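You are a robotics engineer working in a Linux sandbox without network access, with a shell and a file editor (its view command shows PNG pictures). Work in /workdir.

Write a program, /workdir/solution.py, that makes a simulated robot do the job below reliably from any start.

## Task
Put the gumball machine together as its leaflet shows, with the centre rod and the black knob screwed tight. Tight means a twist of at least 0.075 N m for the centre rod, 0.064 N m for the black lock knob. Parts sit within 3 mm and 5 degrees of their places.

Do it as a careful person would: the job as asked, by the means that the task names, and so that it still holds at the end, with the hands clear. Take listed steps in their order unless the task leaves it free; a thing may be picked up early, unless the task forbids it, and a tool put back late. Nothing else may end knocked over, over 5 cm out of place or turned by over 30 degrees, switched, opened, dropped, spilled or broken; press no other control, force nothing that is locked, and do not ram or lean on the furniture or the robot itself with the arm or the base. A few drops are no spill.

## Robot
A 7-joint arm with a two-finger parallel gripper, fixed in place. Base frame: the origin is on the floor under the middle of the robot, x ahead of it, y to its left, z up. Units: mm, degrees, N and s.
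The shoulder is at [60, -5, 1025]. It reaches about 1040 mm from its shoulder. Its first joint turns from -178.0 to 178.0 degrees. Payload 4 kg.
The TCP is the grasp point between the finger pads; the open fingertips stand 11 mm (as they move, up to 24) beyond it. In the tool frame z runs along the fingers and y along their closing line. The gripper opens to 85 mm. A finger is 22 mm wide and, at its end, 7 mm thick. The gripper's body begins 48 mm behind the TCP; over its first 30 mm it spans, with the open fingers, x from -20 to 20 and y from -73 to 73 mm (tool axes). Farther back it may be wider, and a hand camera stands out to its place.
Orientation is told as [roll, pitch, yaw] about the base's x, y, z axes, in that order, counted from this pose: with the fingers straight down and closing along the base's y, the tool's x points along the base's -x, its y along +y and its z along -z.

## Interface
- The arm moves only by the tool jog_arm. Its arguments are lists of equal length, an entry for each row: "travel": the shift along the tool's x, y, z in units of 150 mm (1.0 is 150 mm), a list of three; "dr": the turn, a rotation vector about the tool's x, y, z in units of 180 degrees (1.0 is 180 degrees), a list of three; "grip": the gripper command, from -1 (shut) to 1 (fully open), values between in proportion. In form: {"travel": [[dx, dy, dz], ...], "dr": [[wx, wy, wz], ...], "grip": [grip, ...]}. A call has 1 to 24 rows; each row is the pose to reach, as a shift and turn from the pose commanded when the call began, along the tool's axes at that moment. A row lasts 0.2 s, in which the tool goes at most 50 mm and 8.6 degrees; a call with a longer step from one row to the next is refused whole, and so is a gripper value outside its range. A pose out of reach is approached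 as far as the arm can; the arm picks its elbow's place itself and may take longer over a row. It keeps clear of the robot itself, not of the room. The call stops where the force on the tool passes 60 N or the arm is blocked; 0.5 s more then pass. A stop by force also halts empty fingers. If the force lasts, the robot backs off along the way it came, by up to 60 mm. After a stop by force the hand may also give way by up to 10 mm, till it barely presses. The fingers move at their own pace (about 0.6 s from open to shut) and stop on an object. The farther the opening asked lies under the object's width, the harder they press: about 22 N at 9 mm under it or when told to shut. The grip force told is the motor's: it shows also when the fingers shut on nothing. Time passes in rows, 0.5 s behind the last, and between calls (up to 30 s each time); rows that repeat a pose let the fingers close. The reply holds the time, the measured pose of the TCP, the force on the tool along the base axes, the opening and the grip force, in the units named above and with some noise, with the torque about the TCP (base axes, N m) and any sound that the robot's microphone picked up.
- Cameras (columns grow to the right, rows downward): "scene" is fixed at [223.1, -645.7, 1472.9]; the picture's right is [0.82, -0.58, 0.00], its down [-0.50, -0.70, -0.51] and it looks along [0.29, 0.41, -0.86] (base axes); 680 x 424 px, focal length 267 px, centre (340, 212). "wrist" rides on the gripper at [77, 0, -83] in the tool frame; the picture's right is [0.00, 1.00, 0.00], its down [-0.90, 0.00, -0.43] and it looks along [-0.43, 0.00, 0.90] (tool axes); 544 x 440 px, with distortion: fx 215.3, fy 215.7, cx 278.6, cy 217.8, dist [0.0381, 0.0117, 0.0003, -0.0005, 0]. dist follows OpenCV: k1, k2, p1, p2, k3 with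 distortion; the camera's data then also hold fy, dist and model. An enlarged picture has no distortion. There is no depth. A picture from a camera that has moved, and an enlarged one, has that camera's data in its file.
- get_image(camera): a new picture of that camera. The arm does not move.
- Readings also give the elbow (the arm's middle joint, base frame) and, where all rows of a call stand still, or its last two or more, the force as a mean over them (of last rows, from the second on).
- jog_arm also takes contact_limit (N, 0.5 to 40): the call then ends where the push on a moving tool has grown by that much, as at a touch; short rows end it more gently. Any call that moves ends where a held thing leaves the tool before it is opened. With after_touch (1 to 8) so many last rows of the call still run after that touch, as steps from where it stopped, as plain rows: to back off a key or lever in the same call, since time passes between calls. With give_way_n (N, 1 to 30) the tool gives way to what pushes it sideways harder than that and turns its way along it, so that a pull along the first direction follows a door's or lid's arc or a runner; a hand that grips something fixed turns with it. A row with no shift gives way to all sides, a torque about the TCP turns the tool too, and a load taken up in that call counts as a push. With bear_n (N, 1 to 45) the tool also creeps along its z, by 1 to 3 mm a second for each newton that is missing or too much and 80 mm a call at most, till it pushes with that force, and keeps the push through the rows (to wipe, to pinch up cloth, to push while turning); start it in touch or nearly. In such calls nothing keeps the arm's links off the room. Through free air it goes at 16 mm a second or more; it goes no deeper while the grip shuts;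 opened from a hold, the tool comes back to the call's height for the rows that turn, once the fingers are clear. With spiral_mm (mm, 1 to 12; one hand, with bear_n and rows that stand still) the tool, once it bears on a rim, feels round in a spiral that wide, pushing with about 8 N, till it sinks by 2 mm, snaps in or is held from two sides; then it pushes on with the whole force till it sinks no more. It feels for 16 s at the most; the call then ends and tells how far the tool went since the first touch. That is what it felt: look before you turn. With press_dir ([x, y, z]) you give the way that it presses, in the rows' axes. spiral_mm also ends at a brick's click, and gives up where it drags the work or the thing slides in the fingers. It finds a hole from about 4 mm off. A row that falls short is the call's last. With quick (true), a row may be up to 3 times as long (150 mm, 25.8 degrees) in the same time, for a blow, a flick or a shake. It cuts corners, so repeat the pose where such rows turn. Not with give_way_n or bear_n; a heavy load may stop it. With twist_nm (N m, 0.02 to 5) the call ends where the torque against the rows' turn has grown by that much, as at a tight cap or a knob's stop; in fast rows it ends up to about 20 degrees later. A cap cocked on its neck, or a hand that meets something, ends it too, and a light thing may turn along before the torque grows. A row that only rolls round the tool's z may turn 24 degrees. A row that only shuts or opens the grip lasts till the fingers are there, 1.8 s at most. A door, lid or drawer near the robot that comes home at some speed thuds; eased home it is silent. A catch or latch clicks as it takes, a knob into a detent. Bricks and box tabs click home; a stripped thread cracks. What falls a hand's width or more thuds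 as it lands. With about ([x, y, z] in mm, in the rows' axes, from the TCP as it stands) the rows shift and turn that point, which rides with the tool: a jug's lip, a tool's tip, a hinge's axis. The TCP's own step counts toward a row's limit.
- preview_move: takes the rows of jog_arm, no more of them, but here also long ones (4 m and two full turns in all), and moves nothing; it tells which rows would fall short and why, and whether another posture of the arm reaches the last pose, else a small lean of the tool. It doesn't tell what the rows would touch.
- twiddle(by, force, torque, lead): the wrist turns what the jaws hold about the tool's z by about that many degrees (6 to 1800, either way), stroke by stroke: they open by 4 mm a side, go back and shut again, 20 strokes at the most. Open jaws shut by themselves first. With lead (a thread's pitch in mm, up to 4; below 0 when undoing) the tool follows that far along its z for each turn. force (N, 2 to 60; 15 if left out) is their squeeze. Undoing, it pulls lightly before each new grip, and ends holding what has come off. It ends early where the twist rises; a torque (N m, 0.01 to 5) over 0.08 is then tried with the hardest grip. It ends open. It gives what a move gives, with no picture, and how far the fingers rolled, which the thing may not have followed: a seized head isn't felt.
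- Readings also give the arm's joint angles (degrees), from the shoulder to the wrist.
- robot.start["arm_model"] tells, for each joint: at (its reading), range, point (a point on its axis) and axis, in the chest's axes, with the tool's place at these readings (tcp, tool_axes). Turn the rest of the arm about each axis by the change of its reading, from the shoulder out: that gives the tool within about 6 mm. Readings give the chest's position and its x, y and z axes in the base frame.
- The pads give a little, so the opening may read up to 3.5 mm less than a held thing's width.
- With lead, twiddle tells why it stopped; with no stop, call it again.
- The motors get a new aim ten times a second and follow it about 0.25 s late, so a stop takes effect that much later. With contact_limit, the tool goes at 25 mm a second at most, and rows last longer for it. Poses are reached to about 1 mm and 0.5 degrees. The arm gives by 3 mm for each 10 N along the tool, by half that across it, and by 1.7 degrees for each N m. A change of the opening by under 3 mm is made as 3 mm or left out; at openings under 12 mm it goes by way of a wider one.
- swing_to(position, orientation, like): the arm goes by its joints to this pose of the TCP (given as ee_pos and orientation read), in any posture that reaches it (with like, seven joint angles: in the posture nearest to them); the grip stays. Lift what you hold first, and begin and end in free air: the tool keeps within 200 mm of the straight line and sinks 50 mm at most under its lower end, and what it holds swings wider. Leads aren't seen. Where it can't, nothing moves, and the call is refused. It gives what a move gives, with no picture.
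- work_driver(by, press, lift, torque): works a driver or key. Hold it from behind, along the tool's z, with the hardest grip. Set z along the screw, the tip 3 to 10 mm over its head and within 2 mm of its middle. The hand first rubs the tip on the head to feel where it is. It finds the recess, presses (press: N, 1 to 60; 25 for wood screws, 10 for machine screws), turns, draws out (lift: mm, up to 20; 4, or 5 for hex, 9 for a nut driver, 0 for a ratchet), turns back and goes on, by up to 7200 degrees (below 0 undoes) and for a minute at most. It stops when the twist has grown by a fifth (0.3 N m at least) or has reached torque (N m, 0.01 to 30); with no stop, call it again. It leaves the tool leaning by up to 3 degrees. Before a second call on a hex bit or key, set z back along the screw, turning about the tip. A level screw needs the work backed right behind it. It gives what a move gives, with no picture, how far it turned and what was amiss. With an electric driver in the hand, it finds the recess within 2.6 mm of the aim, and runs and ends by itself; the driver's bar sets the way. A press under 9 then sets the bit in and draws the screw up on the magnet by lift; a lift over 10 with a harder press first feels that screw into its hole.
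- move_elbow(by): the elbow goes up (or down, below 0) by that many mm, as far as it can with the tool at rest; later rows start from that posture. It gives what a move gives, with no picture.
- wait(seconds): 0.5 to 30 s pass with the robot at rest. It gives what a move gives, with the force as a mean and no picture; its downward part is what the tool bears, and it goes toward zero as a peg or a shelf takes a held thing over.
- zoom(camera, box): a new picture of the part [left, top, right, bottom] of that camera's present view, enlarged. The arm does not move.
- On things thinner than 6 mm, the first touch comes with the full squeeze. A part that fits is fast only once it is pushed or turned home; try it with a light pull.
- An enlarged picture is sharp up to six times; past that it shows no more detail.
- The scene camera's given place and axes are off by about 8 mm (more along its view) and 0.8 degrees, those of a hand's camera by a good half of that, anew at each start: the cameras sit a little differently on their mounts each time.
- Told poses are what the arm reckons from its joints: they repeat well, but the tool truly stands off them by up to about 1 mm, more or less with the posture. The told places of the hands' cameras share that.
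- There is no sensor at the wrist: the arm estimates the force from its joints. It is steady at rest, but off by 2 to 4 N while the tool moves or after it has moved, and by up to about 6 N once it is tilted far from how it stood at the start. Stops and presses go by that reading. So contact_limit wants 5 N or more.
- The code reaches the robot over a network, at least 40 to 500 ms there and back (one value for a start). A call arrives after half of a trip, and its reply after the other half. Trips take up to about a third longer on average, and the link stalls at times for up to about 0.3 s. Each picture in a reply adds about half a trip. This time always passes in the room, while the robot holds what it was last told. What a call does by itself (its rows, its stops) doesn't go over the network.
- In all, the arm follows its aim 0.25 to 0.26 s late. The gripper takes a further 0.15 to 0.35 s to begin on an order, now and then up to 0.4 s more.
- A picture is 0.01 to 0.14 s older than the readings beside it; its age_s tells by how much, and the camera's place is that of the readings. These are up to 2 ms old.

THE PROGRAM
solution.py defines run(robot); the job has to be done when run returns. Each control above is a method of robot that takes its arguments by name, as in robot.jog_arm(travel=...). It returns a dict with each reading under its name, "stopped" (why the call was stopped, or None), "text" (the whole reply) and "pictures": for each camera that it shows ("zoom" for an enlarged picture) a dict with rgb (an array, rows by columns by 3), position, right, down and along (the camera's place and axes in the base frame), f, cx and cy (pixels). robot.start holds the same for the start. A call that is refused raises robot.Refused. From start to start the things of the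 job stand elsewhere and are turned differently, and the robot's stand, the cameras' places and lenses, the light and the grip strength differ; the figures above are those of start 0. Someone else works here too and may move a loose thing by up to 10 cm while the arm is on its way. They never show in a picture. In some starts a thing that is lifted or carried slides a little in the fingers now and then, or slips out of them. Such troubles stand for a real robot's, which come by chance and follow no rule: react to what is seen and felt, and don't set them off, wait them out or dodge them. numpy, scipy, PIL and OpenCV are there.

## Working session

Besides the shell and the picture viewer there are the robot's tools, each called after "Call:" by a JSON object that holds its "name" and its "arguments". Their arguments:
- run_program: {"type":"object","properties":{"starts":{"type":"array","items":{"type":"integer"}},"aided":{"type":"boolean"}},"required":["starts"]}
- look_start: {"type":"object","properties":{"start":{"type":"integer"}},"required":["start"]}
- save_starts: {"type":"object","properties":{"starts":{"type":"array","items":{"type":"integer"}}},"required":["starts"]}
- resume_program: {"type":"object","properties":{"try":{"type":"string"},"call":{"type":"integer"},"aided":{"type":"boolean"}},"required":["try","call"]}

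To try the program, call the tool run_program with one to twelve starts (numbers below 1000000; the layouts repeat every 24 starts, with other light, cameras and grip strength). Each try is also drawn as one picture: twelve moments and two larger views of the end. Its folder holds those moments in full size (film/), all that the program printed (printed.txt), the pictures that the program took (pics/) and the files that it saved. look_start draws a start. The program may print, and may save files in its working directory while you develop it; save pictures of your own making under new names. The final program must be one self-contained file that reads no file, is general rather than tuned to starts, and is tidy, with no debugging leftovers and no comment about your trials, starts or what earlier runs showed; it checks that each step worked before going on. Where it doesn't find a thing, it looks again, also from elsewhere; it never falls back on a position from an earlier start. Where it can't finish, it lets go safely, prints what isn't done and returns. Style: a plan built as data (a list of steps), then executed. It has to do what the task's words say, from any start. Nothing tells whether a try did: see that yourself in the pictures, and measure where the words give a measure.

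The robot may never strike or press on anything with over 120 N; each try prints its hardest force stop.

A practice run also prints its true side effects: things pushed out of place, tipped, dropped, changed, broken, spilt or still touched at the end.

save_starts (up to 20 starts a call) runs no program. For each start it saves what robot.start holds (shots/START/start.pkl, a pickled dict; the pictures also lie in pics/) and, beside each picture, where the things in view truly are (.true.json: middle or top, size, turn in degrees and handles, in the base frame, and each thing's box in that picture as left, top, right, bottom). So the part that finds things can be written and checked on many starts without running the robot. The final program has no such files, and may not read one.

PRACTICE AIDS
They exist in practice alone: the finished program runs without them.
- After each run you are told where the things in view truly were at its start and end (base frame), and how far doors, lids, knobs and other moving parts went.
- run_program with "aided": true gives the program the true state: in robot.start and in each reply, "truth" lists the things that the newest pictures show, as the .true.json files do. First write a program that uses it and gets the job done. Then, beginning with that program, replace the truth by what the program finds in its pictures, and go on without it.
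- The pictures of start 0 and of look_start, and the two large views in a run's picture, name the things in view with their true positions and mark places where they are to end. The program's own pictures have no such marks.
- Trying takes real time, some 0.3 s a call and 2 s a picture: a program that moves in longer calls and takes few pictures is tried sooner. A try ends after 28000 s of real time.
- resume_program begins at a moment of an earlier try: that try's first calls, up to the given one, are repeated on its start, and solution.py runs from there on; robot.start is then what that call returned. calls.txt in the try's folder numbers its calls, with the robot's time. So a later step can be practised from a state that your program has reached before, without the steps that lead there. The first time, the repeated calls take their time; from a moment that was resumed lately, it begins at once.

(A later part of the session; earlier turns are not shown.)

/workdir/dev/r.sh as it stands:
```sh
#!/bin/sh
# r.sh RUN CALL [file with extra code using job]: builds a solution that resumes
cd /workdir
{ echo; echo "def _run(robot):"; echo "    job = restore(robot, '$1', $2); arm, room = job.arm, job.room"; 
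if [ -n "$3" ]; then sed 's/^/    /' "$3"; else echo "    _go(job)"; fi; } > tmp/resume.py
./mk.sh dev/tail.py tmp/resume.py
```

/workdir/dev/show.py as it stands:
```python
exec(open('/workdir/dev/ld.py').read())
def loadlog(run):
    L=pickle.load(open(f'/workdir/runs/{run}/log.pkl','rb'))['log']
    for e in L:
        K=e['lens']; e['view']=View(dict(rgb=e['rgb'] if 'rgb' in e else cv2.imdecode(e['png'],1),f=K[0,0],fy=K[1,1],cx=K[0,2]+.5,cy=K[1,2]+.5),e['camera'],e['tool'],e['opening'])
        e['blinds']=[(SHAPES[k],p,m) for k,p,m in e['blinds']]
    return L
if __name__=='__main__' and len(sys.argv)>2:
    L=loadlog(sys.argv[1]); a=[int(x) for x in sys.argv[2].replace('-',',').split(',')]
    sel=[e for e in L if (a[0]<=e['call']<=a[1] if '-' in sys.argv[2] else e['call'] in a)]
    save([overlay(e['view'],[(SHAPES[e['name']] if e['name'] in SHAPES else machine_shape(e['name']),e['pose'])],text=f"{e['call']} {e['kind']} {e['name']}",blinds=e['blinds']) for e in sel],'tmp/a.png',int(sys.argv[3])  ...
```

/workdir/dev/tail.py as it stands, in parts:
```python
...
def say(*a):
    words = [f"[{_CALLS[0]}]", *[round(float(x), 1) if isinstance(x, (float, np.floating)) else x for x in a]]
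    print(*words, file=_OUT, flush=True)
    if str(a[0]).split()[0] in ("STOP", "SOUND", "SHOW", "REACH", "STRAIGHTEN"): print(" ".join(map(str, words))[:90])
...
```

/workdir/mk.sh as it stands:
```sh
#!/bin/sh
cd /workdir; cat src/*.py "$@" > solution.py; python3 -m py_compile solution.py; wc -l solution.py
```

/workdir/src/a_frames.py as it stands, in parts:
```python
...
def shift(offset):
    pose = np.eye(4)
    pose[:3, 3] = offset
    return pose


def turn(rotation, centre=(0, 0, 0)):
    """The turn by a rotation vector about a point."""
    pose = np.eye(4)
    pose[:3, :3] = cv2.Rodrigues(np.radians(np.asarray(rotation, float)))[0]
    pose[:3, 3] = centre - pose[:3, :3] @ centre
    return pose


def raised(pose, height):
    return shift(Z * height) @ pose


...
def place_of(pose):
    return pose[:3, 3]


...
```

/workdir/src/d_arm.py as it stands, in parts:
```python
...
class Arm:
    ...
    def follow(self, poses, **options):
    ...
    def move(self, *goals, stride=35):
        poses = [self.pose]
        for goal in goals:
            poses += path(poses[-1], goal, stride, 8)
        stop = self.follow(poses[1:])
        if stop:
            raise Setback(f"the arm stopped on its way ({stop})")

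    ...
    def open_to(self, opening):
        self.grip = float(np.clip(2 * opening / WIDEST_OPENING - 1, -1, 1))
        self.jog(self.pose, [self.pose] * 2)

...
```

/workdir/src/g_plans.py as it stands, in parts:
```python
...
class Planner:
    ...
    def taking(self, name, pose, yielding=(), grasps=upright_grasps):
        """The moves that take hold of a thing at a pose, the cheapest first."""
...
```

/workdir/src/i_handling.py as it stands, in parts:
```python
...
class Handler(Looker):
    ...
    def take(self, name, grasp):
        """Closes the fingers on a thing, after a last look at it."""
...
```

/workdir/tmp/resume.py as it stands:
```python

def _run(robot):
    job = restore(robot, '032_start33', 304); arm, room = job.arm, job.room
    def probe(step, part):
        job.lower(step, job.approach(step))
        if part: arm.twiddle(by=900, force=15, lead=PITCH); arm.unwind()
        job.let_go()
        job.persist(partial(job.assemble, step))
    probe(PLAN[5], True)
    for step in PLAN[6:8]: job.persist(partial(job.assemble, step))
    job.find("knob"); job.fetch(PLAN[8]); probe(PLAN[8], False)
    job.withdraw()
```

Call:
{"name": "run_program", "arguments": {"starts": [24,25,26,27,29,30,31,34,35,36,64,57]}}

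```text
start 24: the program ran to its end; ended at 938 s after 377 calls; force stops 0; side effects: none; picture: runs/036_start24/film.png
truly, at the start (base frame, mm): red machine body middle [435.0, -524.0, 804.0], turned -134.0 degrees; gumball chute middle [241.0, -520.0, 761.0], turned -135.0 degrees; coin mechanism middle [349.0, -456.0, 762.0], turned 84.0 degrees; red hopper middle [537.0, -261.0, 756.0], turned -136.0 degrees; white dosing wheel middle [271.0, -719.0, 755.0], turned -135.0 degrees; silver brush plate middle [182.0, -624.0, 751.0], turned -135.0 degrees; clear globe middle [655.0, -394.0, 796.0], turned 172.0 degrees; red globe lid middle [347.0, -612.0, 757.0], turned -62.0 degrees; centre rod middle [540.0, -429.0, 812.0], turned -136.0 degrees; black lock knob middle [439.0, -315.0, 753.0], turned 93.0 degrees; grey parts tray middle [569.0, -352.0, 749.0], turned -136.0 degrees
truly, at the end (base frame, mm): red machine body middle [435.0, -523.0, 804.0], turned -134.0 degrees; gumball chute middle [393.0, -482.0, 769.0], turned -134.0 degrees; coin mechanism middle [392.0, -482.0, 810.0], turned -134.0 degrees; red hopper middle [438.0, -525.0, 847.0], turned -166.0 degrees; white dosing wheel middle [438.0, -525.0, 850.0], turned -134.0 degrees; silver brush plate middle [437.0, -525.0, 856.0], turned -136.0 degrees; clear globe middle [438.0, -525.0, 903.0], turned 142.0 degrees; red globe lid middle [437.0, -526.0, 962.0], turned -40.0 degrees; black lock knob middle [438.0, -526.0, 986.0], turned 79.0 degrees
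The machine is put together.
FINISHED
real 1480 cpu 59 MB 205

start 25: the program ran to its end; ended at 1003 s after 390 calls; force stops 0; side effects: none; picture: runs/036_start25/film.png
truly, at the start (base frame, mm): red machine body middle [298.0, -568.0, 804.0], turned -142.0 degrees; gumball chute middle [86.0, -553.0, 761.0], turned 32.0 degrees; coin mechanism middle [156.0, -622.0, 767.0], turned -134.0 degrees; red hopper middle [366.0, -286.0, 756.0], turned 54.0 degrees; white dosing wheel middle [155.0, -801.0, 755.0], turned 42.0 degrees; silver brush plate middle [38.0, -669.0, 751.0], turned -134.0 degrees; clear globe middle [469.0, -431.0, 796.0], turned -140.0 degrees; red globe lid middle [230.0, -692.0, 757.0], turned -134.0 degrees; centre rod middle [379.0, -453.0, 812.0], turned -139.0 degrees; black lock knob middle [417.0, -515.0, 753.0], turned -80.0 degrees; grey parts tray middle [129.0, -690.0, 748.0], turned -134.0 degrees; grey parts tray middle [413.0, -377.0, 749.0], turned -139.0 degrees
truly, at the end (base frame, mm): red machine body middle [298.0, -568.0, 804.0], turned -142.0 degrees; gumball chute middle [260.0, -522.0, 769.0], turned -142.0 degrees; coin mechanism middle [260.0, -521.0, 810.0], turned -142.0 degrees; red hopper middle [299.0, -570.0, 847.0], turned 19.0 degrees; white dosing wheel middle [300.0, -571.0, 850.0], turned 99.0 degrees; silver brush plate middle [300.0, -571.0, 856.0], turned -142.0 degrees; clear globe middle [299.0, -571.0, 903.0], turned -162.0 degrees; red globe lid middle [300.0, -570.0, 962.0], turned -126.0 degrees; black lock knob middle [300.0, -570.0, 986.0], turned 154.0 degrees; grey parts tray middle [413.0, -377.0, 749.0], turned -139.0 degrees
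Setback: the fingers did not get hold of the chute.
The machine is put together.
FINISHED
real 1530 cpu 61 MB 208

start 26: the program ran to its end; ended at 1038 s after 422 calls; force stops 0; side effects: none; picture: runs/036_start26/film.png
truly, at the start (base frame, mm): red machine body middle [376.0, -442.0, 804.0], turned -139.0 degrees; gumball chute middle [211.0, -476.0, 761.0], turned -137.0 degrees; coin mechanism middle [270.0, -538.0, 767.0], turned -137.0 degrees; red hopper middle [482.0, -206.0, 756.0], turned -133.0 degrees; white dosing wheel middle [235.0, -676.0, 755.0], turned -137.0 degrees; silver brush plate middle [149.0, -578.0, 751.0], turned -137.0 degrees; clear globe middle [611.0, -329.0, 796.0], turned -137.0 degrees; red globe lid middle [327.0, -584.0, 757.0], turned -34.0 degrees; centre rod middle [494.0, -374.0, 812.0], turned -133.0 degrees; black lock knob middle [369.0, -275.0, 753.0], turned 29.0 degrees; grey parts tray middle [520.0, -295.0, 749.0], turned -133.0 degrees
truly, at the end (base frame, mm): red machine body middle [376.0, -442.0, 804.0], turned -139.0 degrees; gumball chute middle [336.0, -398.0, 769.0], turned -139.0 degrees; coin mechanism middle [336.0, -398.0, 810.0], turned -139.0 degrees; red hopper middle [378.0, -445.0, 847.0], turned -159.0 degrees; white dosing wheel middle [378.0, -444.0, 850.0], turned -139.0 degrees; silver brush plate middle [378.0, -445.0, 856.0], turned -139.0 degrees; clear globe middle [378.0, -445.0, 903.0], turned -159.0 degrees; red globe lid middle [378.0, -445.0, 962.0], turned -23.0 degrees; centre rod middle [378.0, -445.0, 923.0], turned -137.0 degrees; black lock knob middle [378.0, -445.0, 986.0], turned 28.0 degrees; grey parts tray middle [520.0, -295.0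, 749.0], turned -133.0 degrees
[123] STOP jog_arm stopped in row 6: the held thing left the tool; the commande F [1.1, -0
Setback: the arm stopped on its way (stopped in row 6: the held thing left the tool; the commanded pose is now the measured one).
[134] SHOW found hopper [ 483.3 -206.2  757.3] lean 0.0
The machine is put together.
FINISHED
real 1612 cpu 76 MB 210

start 27: the program ran to its end; ended at 1095 s after 469 calls; force stops 0; side effects: none; picture: runs/036_start27/film.png
truly, at the start (base frame, mm): red machine body middle [458.0, -502.0, 804.0], turned -136.0 degrees; gumball chute middle [223.0, -508.0, 761.0], turned 32.0 degrees; coin mechanism middle [337.0, -617.0, 766.0], turned 48.0 degrees; red hopper middle [542.0, -252.0, 756.0], turned -135.0 degrees; white dosing wheel middle [263.0, -719.0, 755.0], turned -137.0 degrees; silver brush plate middle [177.0, -622.0, 751.0], turned -137.0 degrees; clear globe middle [666.0, -349.0, 796.0], turned 94.0 degrees; red globe lid middle [409.0, -680.0, 758.0], turned 84.0 degrees; centre rod middle [548.0, -421.0, 812.0], turned -135.0 degrees; black lock knob middle [523.0, -384.0, 753.0], turned 82.0 degrees
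truly, at the end (base frame, mm): red machine body middle [458.0, -502.0, 804.0], turned -136.0 degrees; gumball chute middle [416.0, -459.0, 769.0], turned -136.0 degrees; coin mechanism middle [416.0, -459.0, 810.0], turned -136.0 degrees; red hopper middle [461.0, -504.0, 847.0], turned -166.0 degrees; white dosing wheel middle [460.0, -504.0, 850.0], turned -136.0 degrees; silver brush plate middle [460.0, -504.0, 856.0], turned -136.0 degrees; clear globe middle [460.0, -504.0, 903.0], turned 93.0 degrees; red globe lid middle [460.0, -504.0, 962.0], turned 98.0 degrees; centre rod middle [460.0, -504.0, 923.0], turned 179.0 degrees; black lock knob middle [460.0, -504.0, 986.0], turned 51.0 degrees; grey parts tray middle [576.0, -343.0, 749.0], turned -135.0 degrees
Setback: the coin mechanism is not where it was.
[130] SHOW found coin mechanism [ 278.7 -649.5  766.2] lean 7.0
[344] STOP jog_arm stopped in row 8: the held thing left the tool; the commande F [-0.8, 1
[344] SOUND ['heard: thud']
Setback: the arm stopped on its way (stopped in row 8: the held thing left the tool; the commanded pose is now the measured one).
[355] SHOW found globe [ 648.7 -282.9  802.3] lean 7.1
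Setback: the machine is not where it was.
The machine is put together.
FINISHED
real 1703 cpu 135 MB 207

start 29: the program ran to its end; ended at 947 s after 386 calls; force stops 0; side effects: none; picture: runs/036_start29/film.png
truly, at the start (base frame, mm): red machine body middle [372.0, -449.0, 804.0], turned -124.0 degrees; gumball chute middle [170.0, -449.0, 761.0], turned -135.0 degrees; coin mechanism middle [243.0, -387.0, 762.0], turned -17.0 degrees; red hopper middle [460.0, -163.0, 756.0], turned -138.0 degrees; white dosing wheel middle [205.0, -673.0, 755.0], turned -45.0 degrees; silver brush plate middle [144.0, -569.0, 751.0], turned -131.0 degrees; clear globe middle [561.0, -275.0, 796.0], turned -138.0 degrees; red globe lid middle [303.0, -581.0, 757.0], turned -135.0 degrees; centre rod middle [457.0, -332.0, 812.0], turned -138.0 degrees; black lock knob middle [413.0, -306.0, 753.0], turned -34.0 degrees; grey parts tray middle [202.0, -576.0, 748.0], turned -135.0 degrees; drawer lock key middle [-346.0, -449.0, 828.0], turned to 0.0 degrees (shut 0.0, open 90.0); coin middle [-371.0, -537.0, 821.0], turned -9.0 degrees; coin middle [-389.0, -482.0, 821.0], turned -148.0 degrees
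truly, at the end (base frame, mm): red machine body middle [372.0, -449.0, 804.0], turned -124.0 degrees; gumball chute middle [322.0, -416.0, 769.0], turned -124.0 degrees; coin mechanism middle [322.0, -416.0, 810.0], turned -124.0 degrees; red hopper middle [374.0, -450.0, 847.0], turned -173.0 degrees; white dosing wheel middle [375.0, -451.0, 850.0], turned -4.0 degrees; silver brush plate middle [374.0, -451.0, 856.0], turned -124.0 degrees; clear globe middle [375.0, -450.0, 903.0], turned -159.0 degrees; red globe lid middle [375.0, -451.0, 962.0], turned -109.0 degrees; centre rod middle [375.0, -451.0, 923.0], turned -147.0 degrees; black lock knob middle [375.0, -451.0, 986.0], turned -123.0 degrees; grey parts tray middle [490.0, -255.0, 749.0], turned -138.0 degrees; grey parts tray middle [202.0, -576.0, 748.0], turned -135.0 degrees
truly, parts that move: drawer lock key turns from 0 (shut) to 90 (open) degrees: 0 at the start, 0 to 0 on the way, 0 at the end
[97] SHOW found coin mechanism [ 286.9 -327.3  762.4] lean 7.3
The machine is put together.
FINISHED
real 1542 cpu 87 MB 202

start 30: the program ran to its end; ended at 1439 s after 561 calls; force stops 0; side effects: none; picture: runs/036_start30/film.png
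truly, at the start (base frame, mm): red machine body middle [380.0, -590.0, 804.0], turned 30.0 degrees; gumball chute middle [280.0, -455.0, 757.0], turned -55.0 degrees; coin mechanism middle [217.0, -487.0, 762.0], turned 156.0 degrees; red hopper middle [472.0, -350.0, 756.0], turned -47.0 degrees; white dosing wheel middle [179.0, -754.0, 755.0], turned -40.0 degrees; silver brush plate middle [83.0, -641.0, 751.0], turned -163.0 degrees; clear globe middle [571.0, -457.0, 796.0], turned -135.0 degrees; red globe lid middle [267.0, -687.0, 757.0], turned -135.0 degrees; centre rod middle [468.0, -473.0, 812.0], turned -136.0 degrees; black lock knob middle [412.0, -433.0, 753.0], turned 141.0 degrees; grey parts tray middle [498.0, -396.0, 749.0], turned -136.0 degrees; orange t-shirt middle [709.0, -225.0, 766.0], its own corners (two of the hem, then the upper outer ends) [[727.0, -218.0, 741.0], [662.0, -201.0, 741.0], [621.0, -191.0, 745.0], [808.0, -230.0, 741.0]], the middle of its top edge [628.0, -144.0, 741.0], 24% lying open
truly, at the end (base frame, mm): red machine body middle [350.0, -559.0, 804.0], turned 94.0 degrees; coin mechanism middle [409.0, -555.0, 810.0], turned 94.0 degrees; red hopper middle [347.0, -559.0, 847.0], turned -73.0 degrees; white dosing wheel middle [347.0, -559.0, 850.0], turned -26.0 degrees; silver brush plate middle [348.0, -560.0, 856.0], turned 93.0 degrees; clear globe middle [346.0, -560.0, 903.0], turned -150.0 degrees; red globe lid middle [347.0, -560.0, 962.0], turned -116.0 degrees; centre rod middle [347.0, -559.0, 923.0], turned -148.0 degrees; black lock knob middle [347.0, -559.0, 986.0], turned 59.0 degrees; grey parts tray middle [498.0, -396.0, 749.0], turned -136.0 degrees
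[193] REACH [ -49   77   34    2  -18  112 -122] [428.2, -554.0, 879.0] [-0.3, 19.2, 3.4] 
Setback: the arm stopped on its way (out of reach).
Setback: the chute cannot be seated as it is held.
Setback: the chute does not sit right.
[269] SHOW found chute [ 410.  -555.2  769.4] lean 0.0
The machine is put together.
FINISHED
real 2020 cpu 175 MB 207

start 31: the program ran to its end; ended at 1225 s after 520 calls; force stops 0; side effects: none; picture: runs/036_start31/film.png
truly, at the start (base frame, mm): red machine body middle [300.0, -572.0, 804.0], turned -141.0 degrees; gumball chute middle [92.0, -586.0, 761.0], turned 53.0 degrees; coin mechanism middle [210.0, -433.0, 762.0], turned -158.0 degrees; red hopper middle [384.0, -324.0, 756.0], turned -1.0 degrees; white dosing wheel middle [170.0, -817.0, 755.0], turned -86.0 degrees; silver brush plate middle [40.0, -695.0, 751.0], turned -135.0 degrees; clear globe middle [523.0, -437.0, 796.0], turned 173.0 degrees; red globe lid middle [246.0, -713.0, 758.0], turned 180.0 degrees; centre rod middle [402.0, -484.0, 812.0], turned -136.0 degrees; black lock knob middle [445.0, -527.0, 753.0], turned -59.0 degrees; grey parts tray middle [431.0, -406.0, 749.0], turned -136.0 degrees
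truly, at the end (base frame, mm): red machine body middle [300.0, -572.0, 804.0], turned -141.0 degrees; gumball chute middle [262.0, -525.0, 769.0], turned -141.0 degrees; coin mechanism middle [262.0, -525.0, 810.0], turned -141.0 degrees; red hopper middle [302.0, -574.0, 847.0], turned -23.0 degrees; white dosing wheel middle [302.0, -574.0, 850.0], turned -21.0 degrees; silver brush plate middle [301.0, -574.0, 856.0], turned -142.0 degrees; clear globe middle [302.0, -574.0, 903.0], turned 137.0 degrees; red globe lid middle [301.0, -574.0, 962.0], turned -178.0 degrees; black lock knob middle [302.0, -574.0, 986.0], turned -66.0 degrees; grey parts tray middle [431.0, -406.0, 749.0], turned -136.0 degrees
truly, parts that move: drawer lock key turns from 0 (shut) to 90 (open) degrees: 0 at the start, 0 to 0 on the way, 0 at the end
Setback: the fingers did not get hold of the chute.
Setback: the dosing wheel does not sit right.
[255] STOP jog_arm stopped in row 14: the held thing left the tool; the command F [1.5, -0
Setback: the dosing wheel is stuck.
[268] SHOW found dosing wheel [ 302.4 -574.1  850.6] lean 0.0
[381] STOP jog_arm stopped in row 9: the held thing left the tool; the commande F [2.0, 0.
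[381] SOUND ['heard: thud']
Setback: the arm stopped on its way (stopped in row 9: the held thing left the tool; the commanded pose is now the measured one).
[392] SHOW found globe [ 495.8 -461.5  796.8] lean 0.0
[443] STOP jog_arm stopped in row 5: the held thing left the tool; the commande F [1.2, -0
Setback: the arm stopped on its way (stopped in row 5: the held thing left the tool; the commanded pose is now the measured one).
[454] SHOW found lid [ 239.7 -699.   758.7] lean 0.0
The machine is put together.
FINISHED
real 1808 cpu 134 MB 212

start 34: the program ran to its end; ended at 949 s after 370 calls; force stops 0; side effects: none; picture: runs/036_start34/film.png
truly, at the start (base frame, mm): red machine body middle [378.0, -445.0, 804.0], turned -150.0 degrees; gumball chute middle [283.0, -341.0, 757.0], turned -81.0 degrees; coin mechanism middle [231.0, -509.0, 767.0], turned -135.0 degrees; red hopper middle [474.0, -179.0, 756.0], turned -133.0 degrees; white dosing wheel middle [200.0, -648.0, 755.0], turned -135.0 degrees; silver brush plate middle [111.0, -554.0, 751.0], turned -135.0 degrees; clear globe middle [584.0, -282.0, 796.0], turned -133.0 degrees; red globe lid middle [303.0, -581.0, 757.0], turned -135.0 degrees; centre rod middle [486.0, -347.0, 812.0], turned -133.0 degrees; black lock knob middle [402.0, -287.0, 753.0], turned -31.0 degrees; grey parts tray middle [511.0, -269.0, 749.0], turned -133.0 degrees
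truly, at the end (base frame, mm): red machine body middle [411.0, -502.0, 804.0], turned -154.0 degrees; gumball chute middle [384.0, -449.0, 769.0], turned -154.0 degrees; coin mechanism middle [384.0, -449.0, 810.0], turned -154.0 degrees; red hopper middle [413.0, -505.0, 847.0], turned -168.0 degrees; white dosing wheel middle [413.0, -504.0, 850.0], turned -153.0 degrees; silver brush plate middle [413.0, -505.0, 856.0], turned -154.0 degrees; clear globe middle [413.0, -505.0, 903.0], turned -166.0 degrees; red globe lid middle [412.0, -505.0, 962.0], turned -138.0 degrees; black lock knob middle [412.0, -505.0, 986.0], turned -121.0 degrees; grey parts tray middle [511.0, -269.0, 749.0], turned -133.0 degrees; grey parts tray middle [202.0, -576.0, 748.0], turned -135.0 degrees
truly, parts that move: drawer lock key turns from 0 (shut) to 90 (open) degrees: 0 at the start, 0 to 0 on the way, 0 at the end
Setback: the pictures of the body do not agree.
The machine is put together.
FINISHED
real 1476 cpu 64 MB 205

start 35: the program ran to its end; ended at 871 s after 345 calls; force stops 0; side effects: none; picture: runs/036_start35/film.png
truly, at the start (base frame, mm): red machine body middle [410.0, -492.0, 804.0], turned -132.0 degrees; gumball chute middle [317.0, -341.0, 757.0], turned 161.0 degrees; coin mechanism middle [253.0, -513.0, 766.0], turned -154.0 degrees; red hopper middle [511.0, -218.0, 756.0], turned -136.0 degrees; white dosing wheel middle [217.0, -668.0, 755.0], turned -42.0 degrees; silver brush plate middle [118.0, -581.0, 751.0], turned -122.0 degrees; clear globe middle [615.0, -326.0, 796.0], turned -136.0 degrees; red globe lid middle [325.0, -599.0, 757.0], turned 1.0 degrees; centre rod middle [514.0, -386.0, 812.0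], turned -136.0 degrees; black lock knob middle [482.0, -347.0, 753.0], turned -169.0 degrees; grey parts tray middle [543.0, -309.0, 749.0], turned -136.0 degrees
truly, at the end (base frame, mm): red machine body middle [410.0, -492.0, 804.0], turned -132.0 degrees; gumball chute middle [365.0, -452.0, 769.0], turned -132.0 degrees; coin mechanism middle [365.0, -452.0, 810.0], turned -132.0 degrees; red hopper middle [412.0, -494.0, 847.0], turned -164.0 degrees; white dosing wheel middle [412.0, -494.0, 850.0], turned -12.0 degrees; silver brush plate middle [412.0, -494.0, 856.0], turned -133.0 degrees; clear globe middle [411.0, -494.0, 903.0], turned -164.0 degrees; red globe lid middle [412.0, -494.0, 962.0], turned 17.0 degrees; black lock knob middle [412.0, -494.0, 986.0], turned 164.0 degrees; grey parts tray middle [543.0, -309.0, 749.0], turned -136.0 degrees
The machine is put together.
FINISHED
real 1463 cpu 61 MB 208

start 36: the program ran to its end; ended at 991 s after 373 calls; force stops 0; side effects: none; picture: runs/036_start36/film.png
truly, at the start (base frame, mm): red machine body middle [352.0, -553.0, 804.0], turned 50.0 degrees; gumball chute middle [255.0, -464.0, 757.0], turned -63.0 degrees; coin mechanism middle [164.0, -568.0, 767.0], turned 104.0 degrees; red hopper middle [443.0, -299.0, 756.0], turned -135.0 degrees; white dosing wheel middle [202.0, -796.0, 755.0], turned -84.0 degrees; silver brush plate middle [76.0, -660.0, 751.0], turned -135.0 degrees; clear globe middle [571.0, -422.0, 796.0], turned -150.0 degrees; red globe lid middle [270.0, -659.0, 758.0], turned 103.0 degrees; centre rod middle [448.0, -467.0, 812.0], turned -135.0 degrees; black lock knob middle [374.0, -386.0, 753.0], turned -39.0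 degrees; grey parts tray middle [476.0, -390.0, 749.0], turned -135.0 degrees; orange t-shirt middle [709.0, -225.0, 766.0], its own corners (two of the hem, then the upper outer ends) [[727.0, -218.0, 741.0], [662.0, -201.0, 741.0], [621.0, -191.0, 745.0], [808.0, -230.0, 741.0]], the middle of its top edge [628.0, -144.0, 741.0], 24% lying open
truly, at the end (base frame, mm): red machine body middle [333.0, -563.0, 804.0], turned 168.0 degrees; gumball chute middle [346.0, -504.0, 769.0], turned 168.0 degrees; coin mechanism middle [346.0, -504.0, 810.0], turned 168.0 degrees; red hopper middle [332.0, -566.0, 847.0], turned -162.0 degrees; white dosing wheel middle [332.0, -565.0, 850.0], turned -72.0 degrees; silver brush plate middle [332.0, -565.0, 856.0], turned 167.0 degrees; clear globe middle [333.0, -566.0, 903.0], turned -162.0 degrees; red globe lid middle [332.0, -566.0, 962.0], turned 46.0 degrees; black lock knob middle [332.0, -566.0, 986.0], turned -63.0 degrees; grey parts tray middle [476.0, -390.0, 749.0], turned -135.0 degrees
The machine is put together.
FINISHED
real 1548 cpu 73 MB 206

start 64: the program ran to its end; ended at 960 s after 380 calls; force stops 0; side effects: none; picture: runs/036_start64/film.png
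truly, at the start (base frame, mm): red machine body middle [402.0, -530.0, 804.0], turned -141.0 degrees; gumball chute middle [348.0, -690.0, 761.0], turned 35.0 degrees; coin mechanism middle [299.0, -427.0, 762.0], turned -113.0 degrees; red hopper middle [473.0, -247.0, 756.0], turned -135.0 degrees; white dosing wheel middle [221.0, -761.0, 755.0], turned 119.0 degrees; silver brush plate middle [89.0, -628.0, 751.0], turned -165.0 degrees; clear globe middle [580.0, -353.0, 796.0], turned -135.0 degrees; red globe lid middle [292.0, -631.0, 757.0], turned 134.0 degrees; centre rod middle [479.0, -415.0, 812.0], turned -135.0 degrees; black lock knob middle [541.0, -478.0, 753.0], turned 31.0 degrees; grey parts tray middle [204.0, -658.0, 748.0], turned -131.0 degrees; grey parts tray middle [508.0, -337.0, 749.0], turned -135.0 degrees
truly, at the end (base frame, mm): red machine body middle [402.0, -530.0, 804.0], turned -141.0 degrees; gumball chute middle [364.0, -484.0, 769.0], turned -141.0 degrees; coin mechanism middle [364.0, -484.0, 810.0], turned -141.0 degrees; red hopper middle [403.0, -533.0, 847.0], turned -172.0 degrees; white dosing wheel middle [404.0, -532.0, 850.0], turned 98.0 degrees; silver brush plate middle [403.0, -533.0, 856.0], turned -142.0 degrees; clear globe middle [404.0, -533.0, 903.0], turned -156.0 degrees; red globe lid middle [404.0, -533.0, 962.0], turned 158.0 degrees; centre rod middle [404.0, -533.0, 923.0], turned -142.0 degrees; black lock knob middle [404.0, -533.0, 986.0], turned 25.0 degrees; grey parts tray middle [508.0, -337.0, 749.0], turned -135.0 degrees
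The machine is put together.
FINISHED
real 1452 cpu 57 MB 208

start 57: the program ran to its end; ended at 1022 s after 408 calls; force stops 0; side effects: none; picture: runs/036_start57/film.png
truly, at the start (base frame, mm): red machine body middle [396.0, -467.0, 804.0], turned -135.0 degrees; gumball chute middle [324.0, -367.0, 757.0], turned 114.0 degrees; coin mechanism middle [441.0, -568.0, 762.0], turned -90.0 degrees; red hopper middle [510.0, -208.0, 756.0], turned -139.0 degrees; white dosing wheel middle [256.0, -707.0, 755.0], turned -136.0 degrees; silver brush plate middle [168.0, -610.0, 751.0], turned -136.0 degrees; clear globe middle [609.0, -321.0, 796.0], turned -139.0 degrees; red globe lid middle [323.0, -603.0, 757.0], turned 103.0 degrees; centre rod middle [505.0, -376.0, 812.0], turned -139.0 degrees; black lock knob middle [530.0, -418.0, 753.0], turned 179.0 degrees; grey parts tray middle [538.0, -300.0, 749.0], turned -139.0 degrees
truly, at the end (base frame, mm): red machine body middle [396.0, -467.0, 804.0], turned -135.0 degrees; gumball chute middle [353.0, -425.0, 769.0], turned -135.0 degrees; coin mechanism middle [354.0, -425.0, 810.0], turned -135.0 degrees; red hopper middle [399.0, -468.0, 847.0], turned -169.0 degrees; white dosing wheel middle [399.0, -469.0, 850.0], turned -135.0 degrees; silver brush plate middle [399.0, -469.0, 856.0], turned -136.0 degrees; clear globe middle [398.0, -468.0, 903.0], turned -169.0 degrees; red globe lid middle [399.0, -469.0, 962.0], turned 103.0 degrees; black lock knob middle [398.0, -469.0, 986.0], turned 92.0 degrees; grey parts tray middle [538.0, -300.0, 749.0], turned -139.0 degrees
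The machine is put together.
FINISHED
real 1573 cpu 61 MB 211
```

```bash
cd /workdir; for s in 25 31; do dev/L 036_start$s 45 75 | grep -B5 -A3 "did not get" | cut -c1-110; done; dev/L 036_start31 215 272 150 | grep -v "^---"; dev/L 036_start27 355 385 110 | tail -12
```

```text
[46] sight chute sup 0.71 seen 1.00 d [ 0.9 -0.9 -1.4] rot [ 0.9  0.2 -0.6]
[46] grasp 2.2 roll -154.9 tilt 14.0
[50] sight chute sup 0.73 seen 1.00 d [-0.6 -0.2 -0. ] rot [ 0.3  0.2 -0.3]
[54] closed 10.1 off [-0.3  0.3  6.2] True
[56] SETBACK the fingers did not get hold of the chute
[57] == chute
[62] sight chute sup 0.63 seen 1.00 d [ 0.5  0.2 -0. ] rot [-1.1 -0.8  0.4]
[67] sight chute sup 0.70 seen 1.00 d [0. 0. 0.] rot [ 0.9  0.6 -0.1]
[48] sight chute sup 0.67 seen 1.00 d [-0.4 -0.1  0.2] rot [ 0.1 -0.6  0. ]
[48] grasp 1.8 roll -136.0 tilt 14.0
[51] sight chute sup 0.71 seen 1.00 d [ 0.   0.2 -0. ] rot [-0.   0.5  0. ]
[56] closed 10.3 off [-0.1  0.4  6.6] True
[58] SETBACK the fingers did not get hold of the chute
[59] == chute
[64] sight chute sup 0.67 seen 1.00 d [-0.2 -0.  -0.1] rot [ 0.  -0.4  0. ]
[69] sight chute sup 0.67 seen 1.00 d [-0.1 -0.2  0.1] rot [-0.2  0.2 -0. ]
[217] down to 0.9 force [3.2 0.  3.8]
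[218] held dosin sup 0.64 seen 0.61 d [-0.6  0.3 -0. ] rot [-0.   0.2  5.2]
[224] sight dosin sup 0.72 seen 0.96 d [ 0.9  1.  -0.5] rot [-0.  -0.4 -0.8]
[224] rests [-0.6 -0.5  0.4] 0.2 4.6
[231] fronts [52.6 44.4 48.6 38.6]
[231] machine 3 sup 0.53 seen 0.97 d [ 0.1 -0.5 -0. ] rot [ 0.   0.  -0.1]
[235] sight dosin sup 0.71 seen 0.96 d [-0.2 -0.1  0. ] rot [-0.1  0.1  0. ]
[235] rests [-0.6 -1.1  0.5] 0.2 4.7
[241] fronts [53.6 45.2 49.9 39.7]
[241] machine 3 sup 0.54 seen 0.97 d [-0.2  0.   0. ] rot [ 0.  0. -0.]
[241] SETBACK the dosing wheel does not sit right
[241] == dosing wheel
[245] sight dosin sup 0.73 seen 0.96 d [ 0.   0.2 -0.1] rot [ 0.1 -0.  -0. ]
[245] rests [-1.  -1.1  0.3] 0.2 4.7
[245] grasp 0.0 roll 5.7 tilt 0.0
[248] sight dosin sup 0.62 seen 0.91 d [ 0.  -0.6 -0. ] rot [0.2 0.1 0.1]
[253] closed -0.7 off [ 0.1 -0.5  0.1] False
[255] STOP jog_arm stopped in row 14: the held thing left the tool; the command F [1.5, -0.4, 0.6] J [-73  50 -14  55  12  76   0]
[258] SETBACK the dosing wheel is stuck
[258] == dosing wheel
[262] sight dosin sup 0.30 seen 1.00 d [-5.2 -2.5 -7.8] rot [0.3 0.9 1.5]
[268] fallen dosin sup 0.73 seen 1.00 d [ 0.3  0.2 11.3] rot [   0.3   -0.1 -135.9]
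[268] SHOW found dosing wheel [ 302.4 -574.1  850.6] lean 0.0
[268] rests [-0.4  0.   0.3] 0.0 5.3
[268] grasp 0.0 roll 6.2 tilt 0.0
[271] sight dosin sup 0.64 seen 0.91 d [-0.2 -0.1  0. ] rot [0.4 0.1 0.1]
[355] fallen globe sup 0.36 seen 1.00 d [-0.1 -0.3 62.1] rot [  7.2  -1.8 -57.5]
[355] SHOW found globe [ 648.7 -282.9  802.3] lean 7.1
[359] sight globe sup 0.35 seen 1.00 d [-0.1 -0.2  0.3] rot [-0.1  0.  -0.1]
[359] grasp 1.7 roll 1.3 tilt 12.0
[362] sight globe sup 0.37 seen 1.00 d [-0.  -0.5  0. ] rot [ 0.  -0.  -1.2]
[368] closed 0.0 off [-0.  -0.4  0.4] False
[370] held globe sup 0.35 seen 0.94 d [ 0.1 -0.4 -0. ] rot [-0.  -0.1 -0. ]
[373] mark hoppe sup 0.46 seen 0.84 d [0.1 0.9 0. ] rot [0. 0. 0.]
[375] held globe sup 0.34 seen 0.94 d [0.  0.  0.1] rot [ 0. -0. -0.]
[384] down to 0.8 force [-2.4 -1.2  4.2]
[385] held globe sup 0.36 seen 0.92 d [-0.1  0.1 -0. ] rot [0.2 0.1 0. ]
---
```

```bash
cd /workdir; dev/L 036_start30 40 275 150 | grep -v "sight\|held\|closed" ; dev/L 036_start30 193 262 120 | grep "held\|sight"
```

```text
[45] workability inf
[45] shove 3.0 [-30.  30.   0.] 179.3 0.0
[48] mark body sup 0.48 seen 1.00 d [-0.5 -0.3 -0. ] rot [-0.  0.  0.]
[52] slid [ 3.7 -2.   0.8] [ 5.3 -5.3 -2.3]
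[54] shoved [-3.7  1.7  9.3] [1.7 0.  0. ]
[64] fronts [70.5 53.6 52.5 57.6]
[64] machine 0 sup 0.71 seen 1.00 d [ 2.6 -5.9 -0. ] rot [  -0.   -0. -124.]
[64] workability inf
[64] shove 1.8 [0. 0. 0.] 174.8 -0.0
[68] mark body sup 0.55 seen 1.00 d [ 0.2 -0.3 -0. ] rot [-0.  0.  0.]
[75] slid [ 0.1 -0.  -0. ] [ 2.4 -1.5 -4.6]
[77] shoved [-0.8 -1.1 10.4] [ 1.  -0.2 -1.8]
[87] fronts [72.3 53.2 54.5 58.5]
[87] machine 0 sup 0.72 seen 1.00 d [ 3.4 -4.  -0. ] rot [   0.     0.  -105.4]
[87] workability inf
[87] shove 1.7 [0. 0. 0.] 174.3 -0.0
[91] mark body sup 0.83 seen 1.00 d [-0.4 -0.4 -0. ] rot [-0.  0.  0.]
[98] slid [ 0.  -0.1 -0. ] [-0.6  1.7 -2.3]
[100] shoved [ 0.8  0.1 10.5] [ 1.8  3.7 -1.4]
[110] fronts [72.3 52.1 53.2 59.3]
[110] machine 0 sup 0.72 seen 1.00 d [ 2.8 -3.8 -0. ] rot [ -0.   -0.  -89.7]
[110] workability inf
[110] shove 1.6 [0. 0. 0.] 174.6 -0.0
[114] mark body sup 0.83 seen 1.00 d [-0.4 -0.1 -0. ] rot [-0.  0.  0.]
[121] slid [-0.  0. -0.] [-0.7 -0.7 -2.5]
[123] shoved [ 1.1 -0.4 10.2] [ 0.9  2.  -0.1]
[133] fronts [68.  49.7 51.6 55.9]
[133] machine 0 sup 0.68 seen 1.00 d [ 2.5 -3.3 -0. ] rot [ -0.    0.  -80.9]
[133] workability 3.1
[133] == chute
[142] aside chute [ 388.6 -381.1  744.1] False lean 0.0 w 5 tilts 5.2 0.0 cost 3.7
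[167] grasp 10.4 roll -0.1 tilt 14.0
[181] mark body sup 0.69 seen 0.64 d [-0.4  0.6 -0. ] rot [-0.  0.  0.]
[190] down to 62.8 force [-1.8  1.7  3.1]
[193] REACH [ -49   77   34    2  -18  112 -122] [428.2, -554.0, 879.0] [-0.3, 19.2, 3.4] ['out of reach, approached as far as the arm can: row 2 (row
[193] SETBACK the arm stopped on its way (out of reach)
[196] == chute
[196] aside chute [ 393.2 -372.8  744.1] True lean 0.0 w 34 tilts 19.1 27.0 cost 1.9
[212] == chute
[217] grasp 4.4 roll 51.8 tilt 14.0
[232] mark body sup 0.65 seen 0.61 d [-0.7  0.4 -0. ] rot [-0.  0.  0.]
[242] down to -0.6 force [ 1.2 -0.8  0.9]
[250] rests [ 1.2  1.  -4.4] 1.1 0.9
[257] fronts [68.4 51.5 53.2 56.5]
[257] machine 0 sup 0.68 seen 1.00 d [ 0.1  0.2 -0. ] rot [ 0.  0. -0.]
[263] SETBACK the chute does not sit right
[263] == chute
[269] fallen chute sup 0.66 seen 0.99 d [14.2  1.5 17.3] rot [ 1.2  1.1 94.2]
[269] SHOW found chute [ 410.  -555.2  769.4] lean 0.0
[273] rests [ 0.4 -0.2 -1.3] 0.6 0.3
[273] == coin mechanism
---
[200] held chute sup 0.33 seen 0.99 d [0.  0.1 2.2] rot [ 0.   0.2 -0.4]
[200] held chute sup 0.33 seen 0.99 d [0.  0.1 2.2] rot [ 0.   0.2 -0.4]
[212] sight chute sup 0.69 seen 1.00 d [ 0.9  0.1 -0.2] rot [-0.9 -4.4  1.4]
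[212] SETBACK the chute cannot be seated as it is held
[217] sight chute sup 0.69 seen 1.00 d [ 0.  -0.2 -0.2] rot [ 0.  -0.1  0. ]
[220] sight chute sup 0.82 seen 1.00 d [-0.   0.1 -0. ] rot [-0.1 -0.6  0. ]
[228] held chute sup 0.75 seen 0.98 d [-0.2  0.3  0.4] rot [ 0.1  0.2 -0.2]
[234] held chute sup 0.53 seen 0.96 d [-0.1 -0.   0. ] rot [ 0.8 -0.3  0.2]
[250] sight chute sup 0.61 seen 0.64 d [-0.6  0.6 -3.8] rot [-0.5  0.7  1.4]
```

```bash
cd /workdir; dev/L 036_start27 385 440 110 | grep -B3 -A5 SETB; grep -h "mark centr" runs/036_*/log.txt runs/032_*/log.txt | awk '{printf "%s ", $5}'; echo; dev/L 036_start31 185 218 110; rm -f tmp/a.png; python3 dev/show.py 036_start31 199-218 4; cat > tmp/snip.py <<'E'
g = job.planner.taking("body", room.things["body"].pose)[0].grasp
job.take("body", g)
start = arm.pose
for h in (2, 4, 6, 8, 11, 15, 20):
    arm.move(raised(start, h), stride=1); say("SHOW", h, place_of(arm.pose - start)[2], np.array(arm.robot.wait(seconds=0.6)["force"]), arm.opening)
top = arm.pose
for a in (10, 30, 60):
    arm.follow([top @ turn(Z * -b) for b in np.linspace(a - 20, a, 6) if b > 0]); say("SHOW turn", a, np.array(arm.robot.wait(seconds=0.6)["force"]))
arm.move(shift(place_of(start - arm.pose)) @ arm.pose, stride=2); arm.open_to(40); arm.move(raised(arm.pose, 50))
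E
dev/r.sh 036_start30 45 tmp/snip.py
```

```text
[411] seek 7 sup 0.37 seen 1.00 d [ 0.2  0.2 -0. ] rot [-0.  -0.   0.8]
[418] fronts [42.  33.2 34.4 33. ]
[418] machine 7 sup 0.42 seen 0.93 d [ 0.2 -0.1 -0. ] rot [ 0.  -0.  -0.5]
[418] SETBACK the machine is not where it was
[419] == lid
[422] mark centr sup 0.39 seen 1.00 d [-1.5  0.5 -0. ] rot [0. 0. 0.]
[424] held lid sup 0.71 seen 0.73 d [-0.1  0.1 -0.1] rot [-0.   0.1  0. ]
[429] down to 0.2 force [-1.8  0.1  3.3]
[430] held lid sup 0.70 seen 0.63 d [ 0. -0. -0.] rot [-0.1  0.1 -0. ]
0.41 0.60 0.44 0.65 0.41 0.66 0.24 0.39 0.68 0.59 0.54 0.42 0.61 0.41 0.65 0.43 0.59 0.55 0.61 0.48 0.70 0.57 0.61 0.50 0.53 0.46 0.61 0.41 0.47 0.50 0.69 0.41 0.56 0.37 0.63 0.41 0.62 
[190] sight hoppe sup 0.66 seen 0.93 d [ 0.3  0.  -0.3] rot [-0.2  0.2 -0. ]
[190] rests [0.3 0.6 0.2] 0.2 0.4
[190] == dosing wheel
[194] sight dosin sup 0.77 seen 1.00 d [-0.2 -0.1  2.2] rot [ 0.2 -0.4 -0.1]
[194] grasp 3.5 roll -3.6 tilt 22.0
[197] sight dosin sup 0.70 seen 0.82 d [ 0.1 -0.1  0. ] rot [-0.   0.2  0.1]
[203] closed 0.5 off [-0.6  0.4 -0.6] False
[205] held dosin sup 0.67 seen 0.65 d [-0.6  0.   1.1] rot [-0.  -0.  -0.1]
[207] mark body sup 0.72 seen 1.00 d [-0.2 -0.3  0. ] rot [-0. -0. -0.]
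[209] held dosin sup 0.65 seen 0.65 d [ 0.  -0.1  0.2] rot [-0.1 -0.1 -0.1]
[217] down to 0.9 force [3.2 0.  3.8]
[218] held dosin sup 0.64 seen 0.61 d [-0.6  0.3 -0. ] rot [-0.   0.2  5.2]
---
2259 solution.py
```

View /workdir/tmp/a.png

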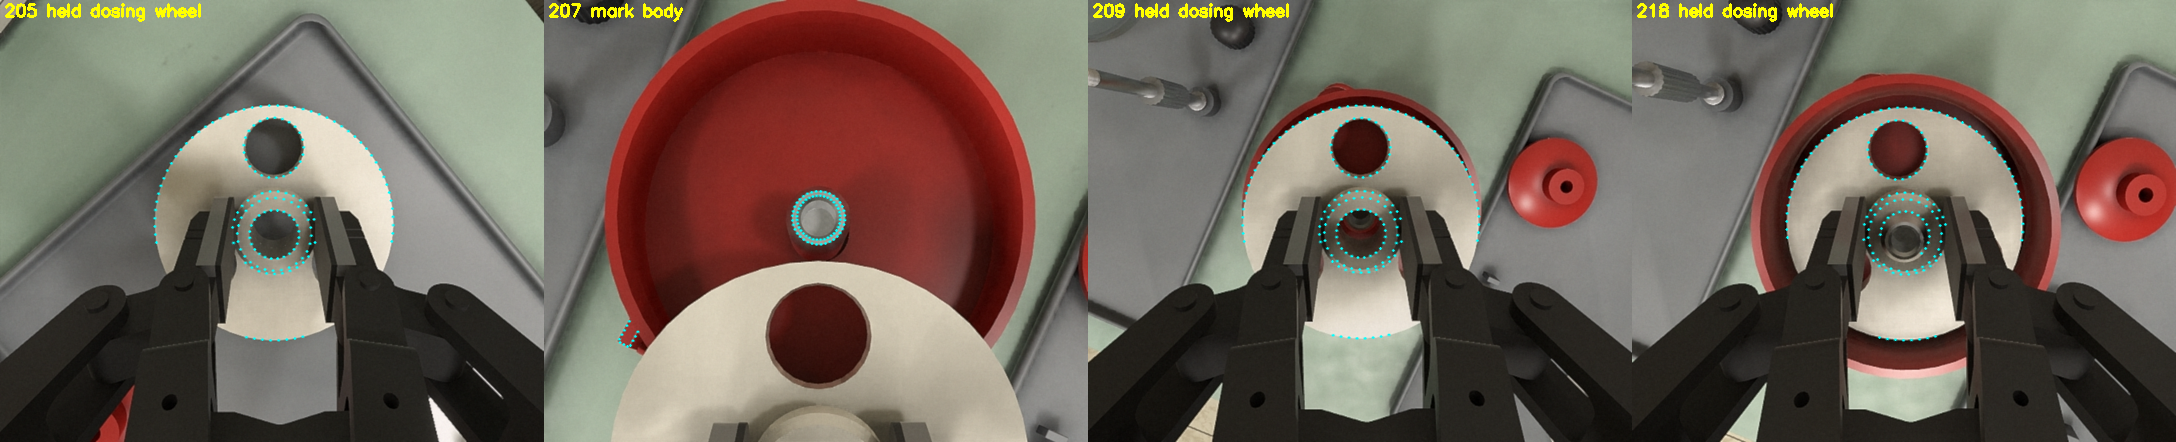

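Call:
{"name": "resume_program", "arguments": {"try": "runs/036_start30", "call": 45}}

```text
start 30: the program ran to its end; ended at 146 s after 22 calls; force stops 0; side effects: gb body is still touched; picture: runs/037_start30/film.png
truly, at the start (base frame, mm): red machine body middle [380.0, -590.0, 804.0], turned 30.0 degrees; gumball chute middle [280.0, -455.0, 757.0], turned -55.0 degrees; coin mechanism middle [217.0, -487.0, 762.0], turned 156.0 degrees; red hopper middle [472.0, -350.0, 756.0], turned -47.0 degrees; white dosing wheel middle [179.0, -754.0, 755.0], turned -40.0 degrees; silver brush plate middle [83.0, -641.0, 751.0], turned -163.0 degrees; clear globe middle [571.0, -457.0, 796.0], turned -135.0 degrees; red globe lid middle [267.0, -687.0, 757.0], turned -135.0 degrees; centre rod middle [468.0, -473.0, 812.0], turned -136.0 degrees; black lock knob middle [412.0, -433.0, 753.0], turned 141.0 degrees; grey parts tray middle [498.0, -396.0, 749.0], turned -136.0 degrees; orange t-shirt middle [709.0, -225.0, 766.0], its own corners (two of the hem, then the upper outer ends) [[727.0, -218.0, 741.0], [662.0, -201.0, 741.0], [621.0, -191.0, 745.0], [808.0, -230.0, 741.0]], the middle of its top edge [628.0, -144.0, 741.0], 24% lying open
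truly, at the end (base frame, mm): red machine body middle [378.0, -587.0, 804.0], turned 31.0 degrees; gumball chute middle [280.0, -455.0, 757.0], turned -55.0 degrees; coin mechanism middle [217.0, -487.0, 762.0], turned 156.0 degrees; red hopper middle [472.0, -350.0, 756.0], turned -47.0 degrees; white dosing wheel middle [179.0, -754.0, 755.0], turned -40.0 degrees; silver brush plate middle [83.0, -641.0, 751.0], turned -163.0 degrees; clear globe middle [571.0, -457.0, 796.0], turned -135.0 degrees; red globe lid middle [267.0, -687.0, 757.0], turned -135.0 degrees; centre rod middle [468.0, -473.0, 812.0], turned -136.0 degrees; black lock knob middle [412.0, -433.0, 753.0], turned 141.0 degrees; gumball machine leaflet middle [584.0, -733.0, 873.0], turned -128.0 degrees; grey parts tray middle [498.0, -396.0, 749.0], turned -136.0 degrees; grey parts tray middle [166.0, -682.0, 748.0], turned -135.0 degrees
[56] SHOW 2 0.0 [ 1.2  1.1 -2.6] 16.0
[58] SHOW 4 0.1 [ 1.5  1.1 -9.7] 16.0
[60] SHOW 6 0.8 [  1.7   0.6 -12.4] 16.0
[62] SHOW 8 4.5 [  0.9   0.1 -12. ] 16.0
[64] SHOW 11 6.1 [  0.3   0.1 -13.4] 16.0
[66] SHOW 15 9.7 [  1.    0.6 -14.4] 16.0
[67] STOP jog_arm stopped in row 12: the arm was blocked; the commanded pose i F [-0.9, 2.
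, in move
    raise Setback(f"the arm stopped on its way ({stop})")
<run_path>.Setback: the arm stopped on its way (stopped in row 12: the arm was blocked; the commanded pose is now the measured one)

real 36 cpu 1 MB 132
```

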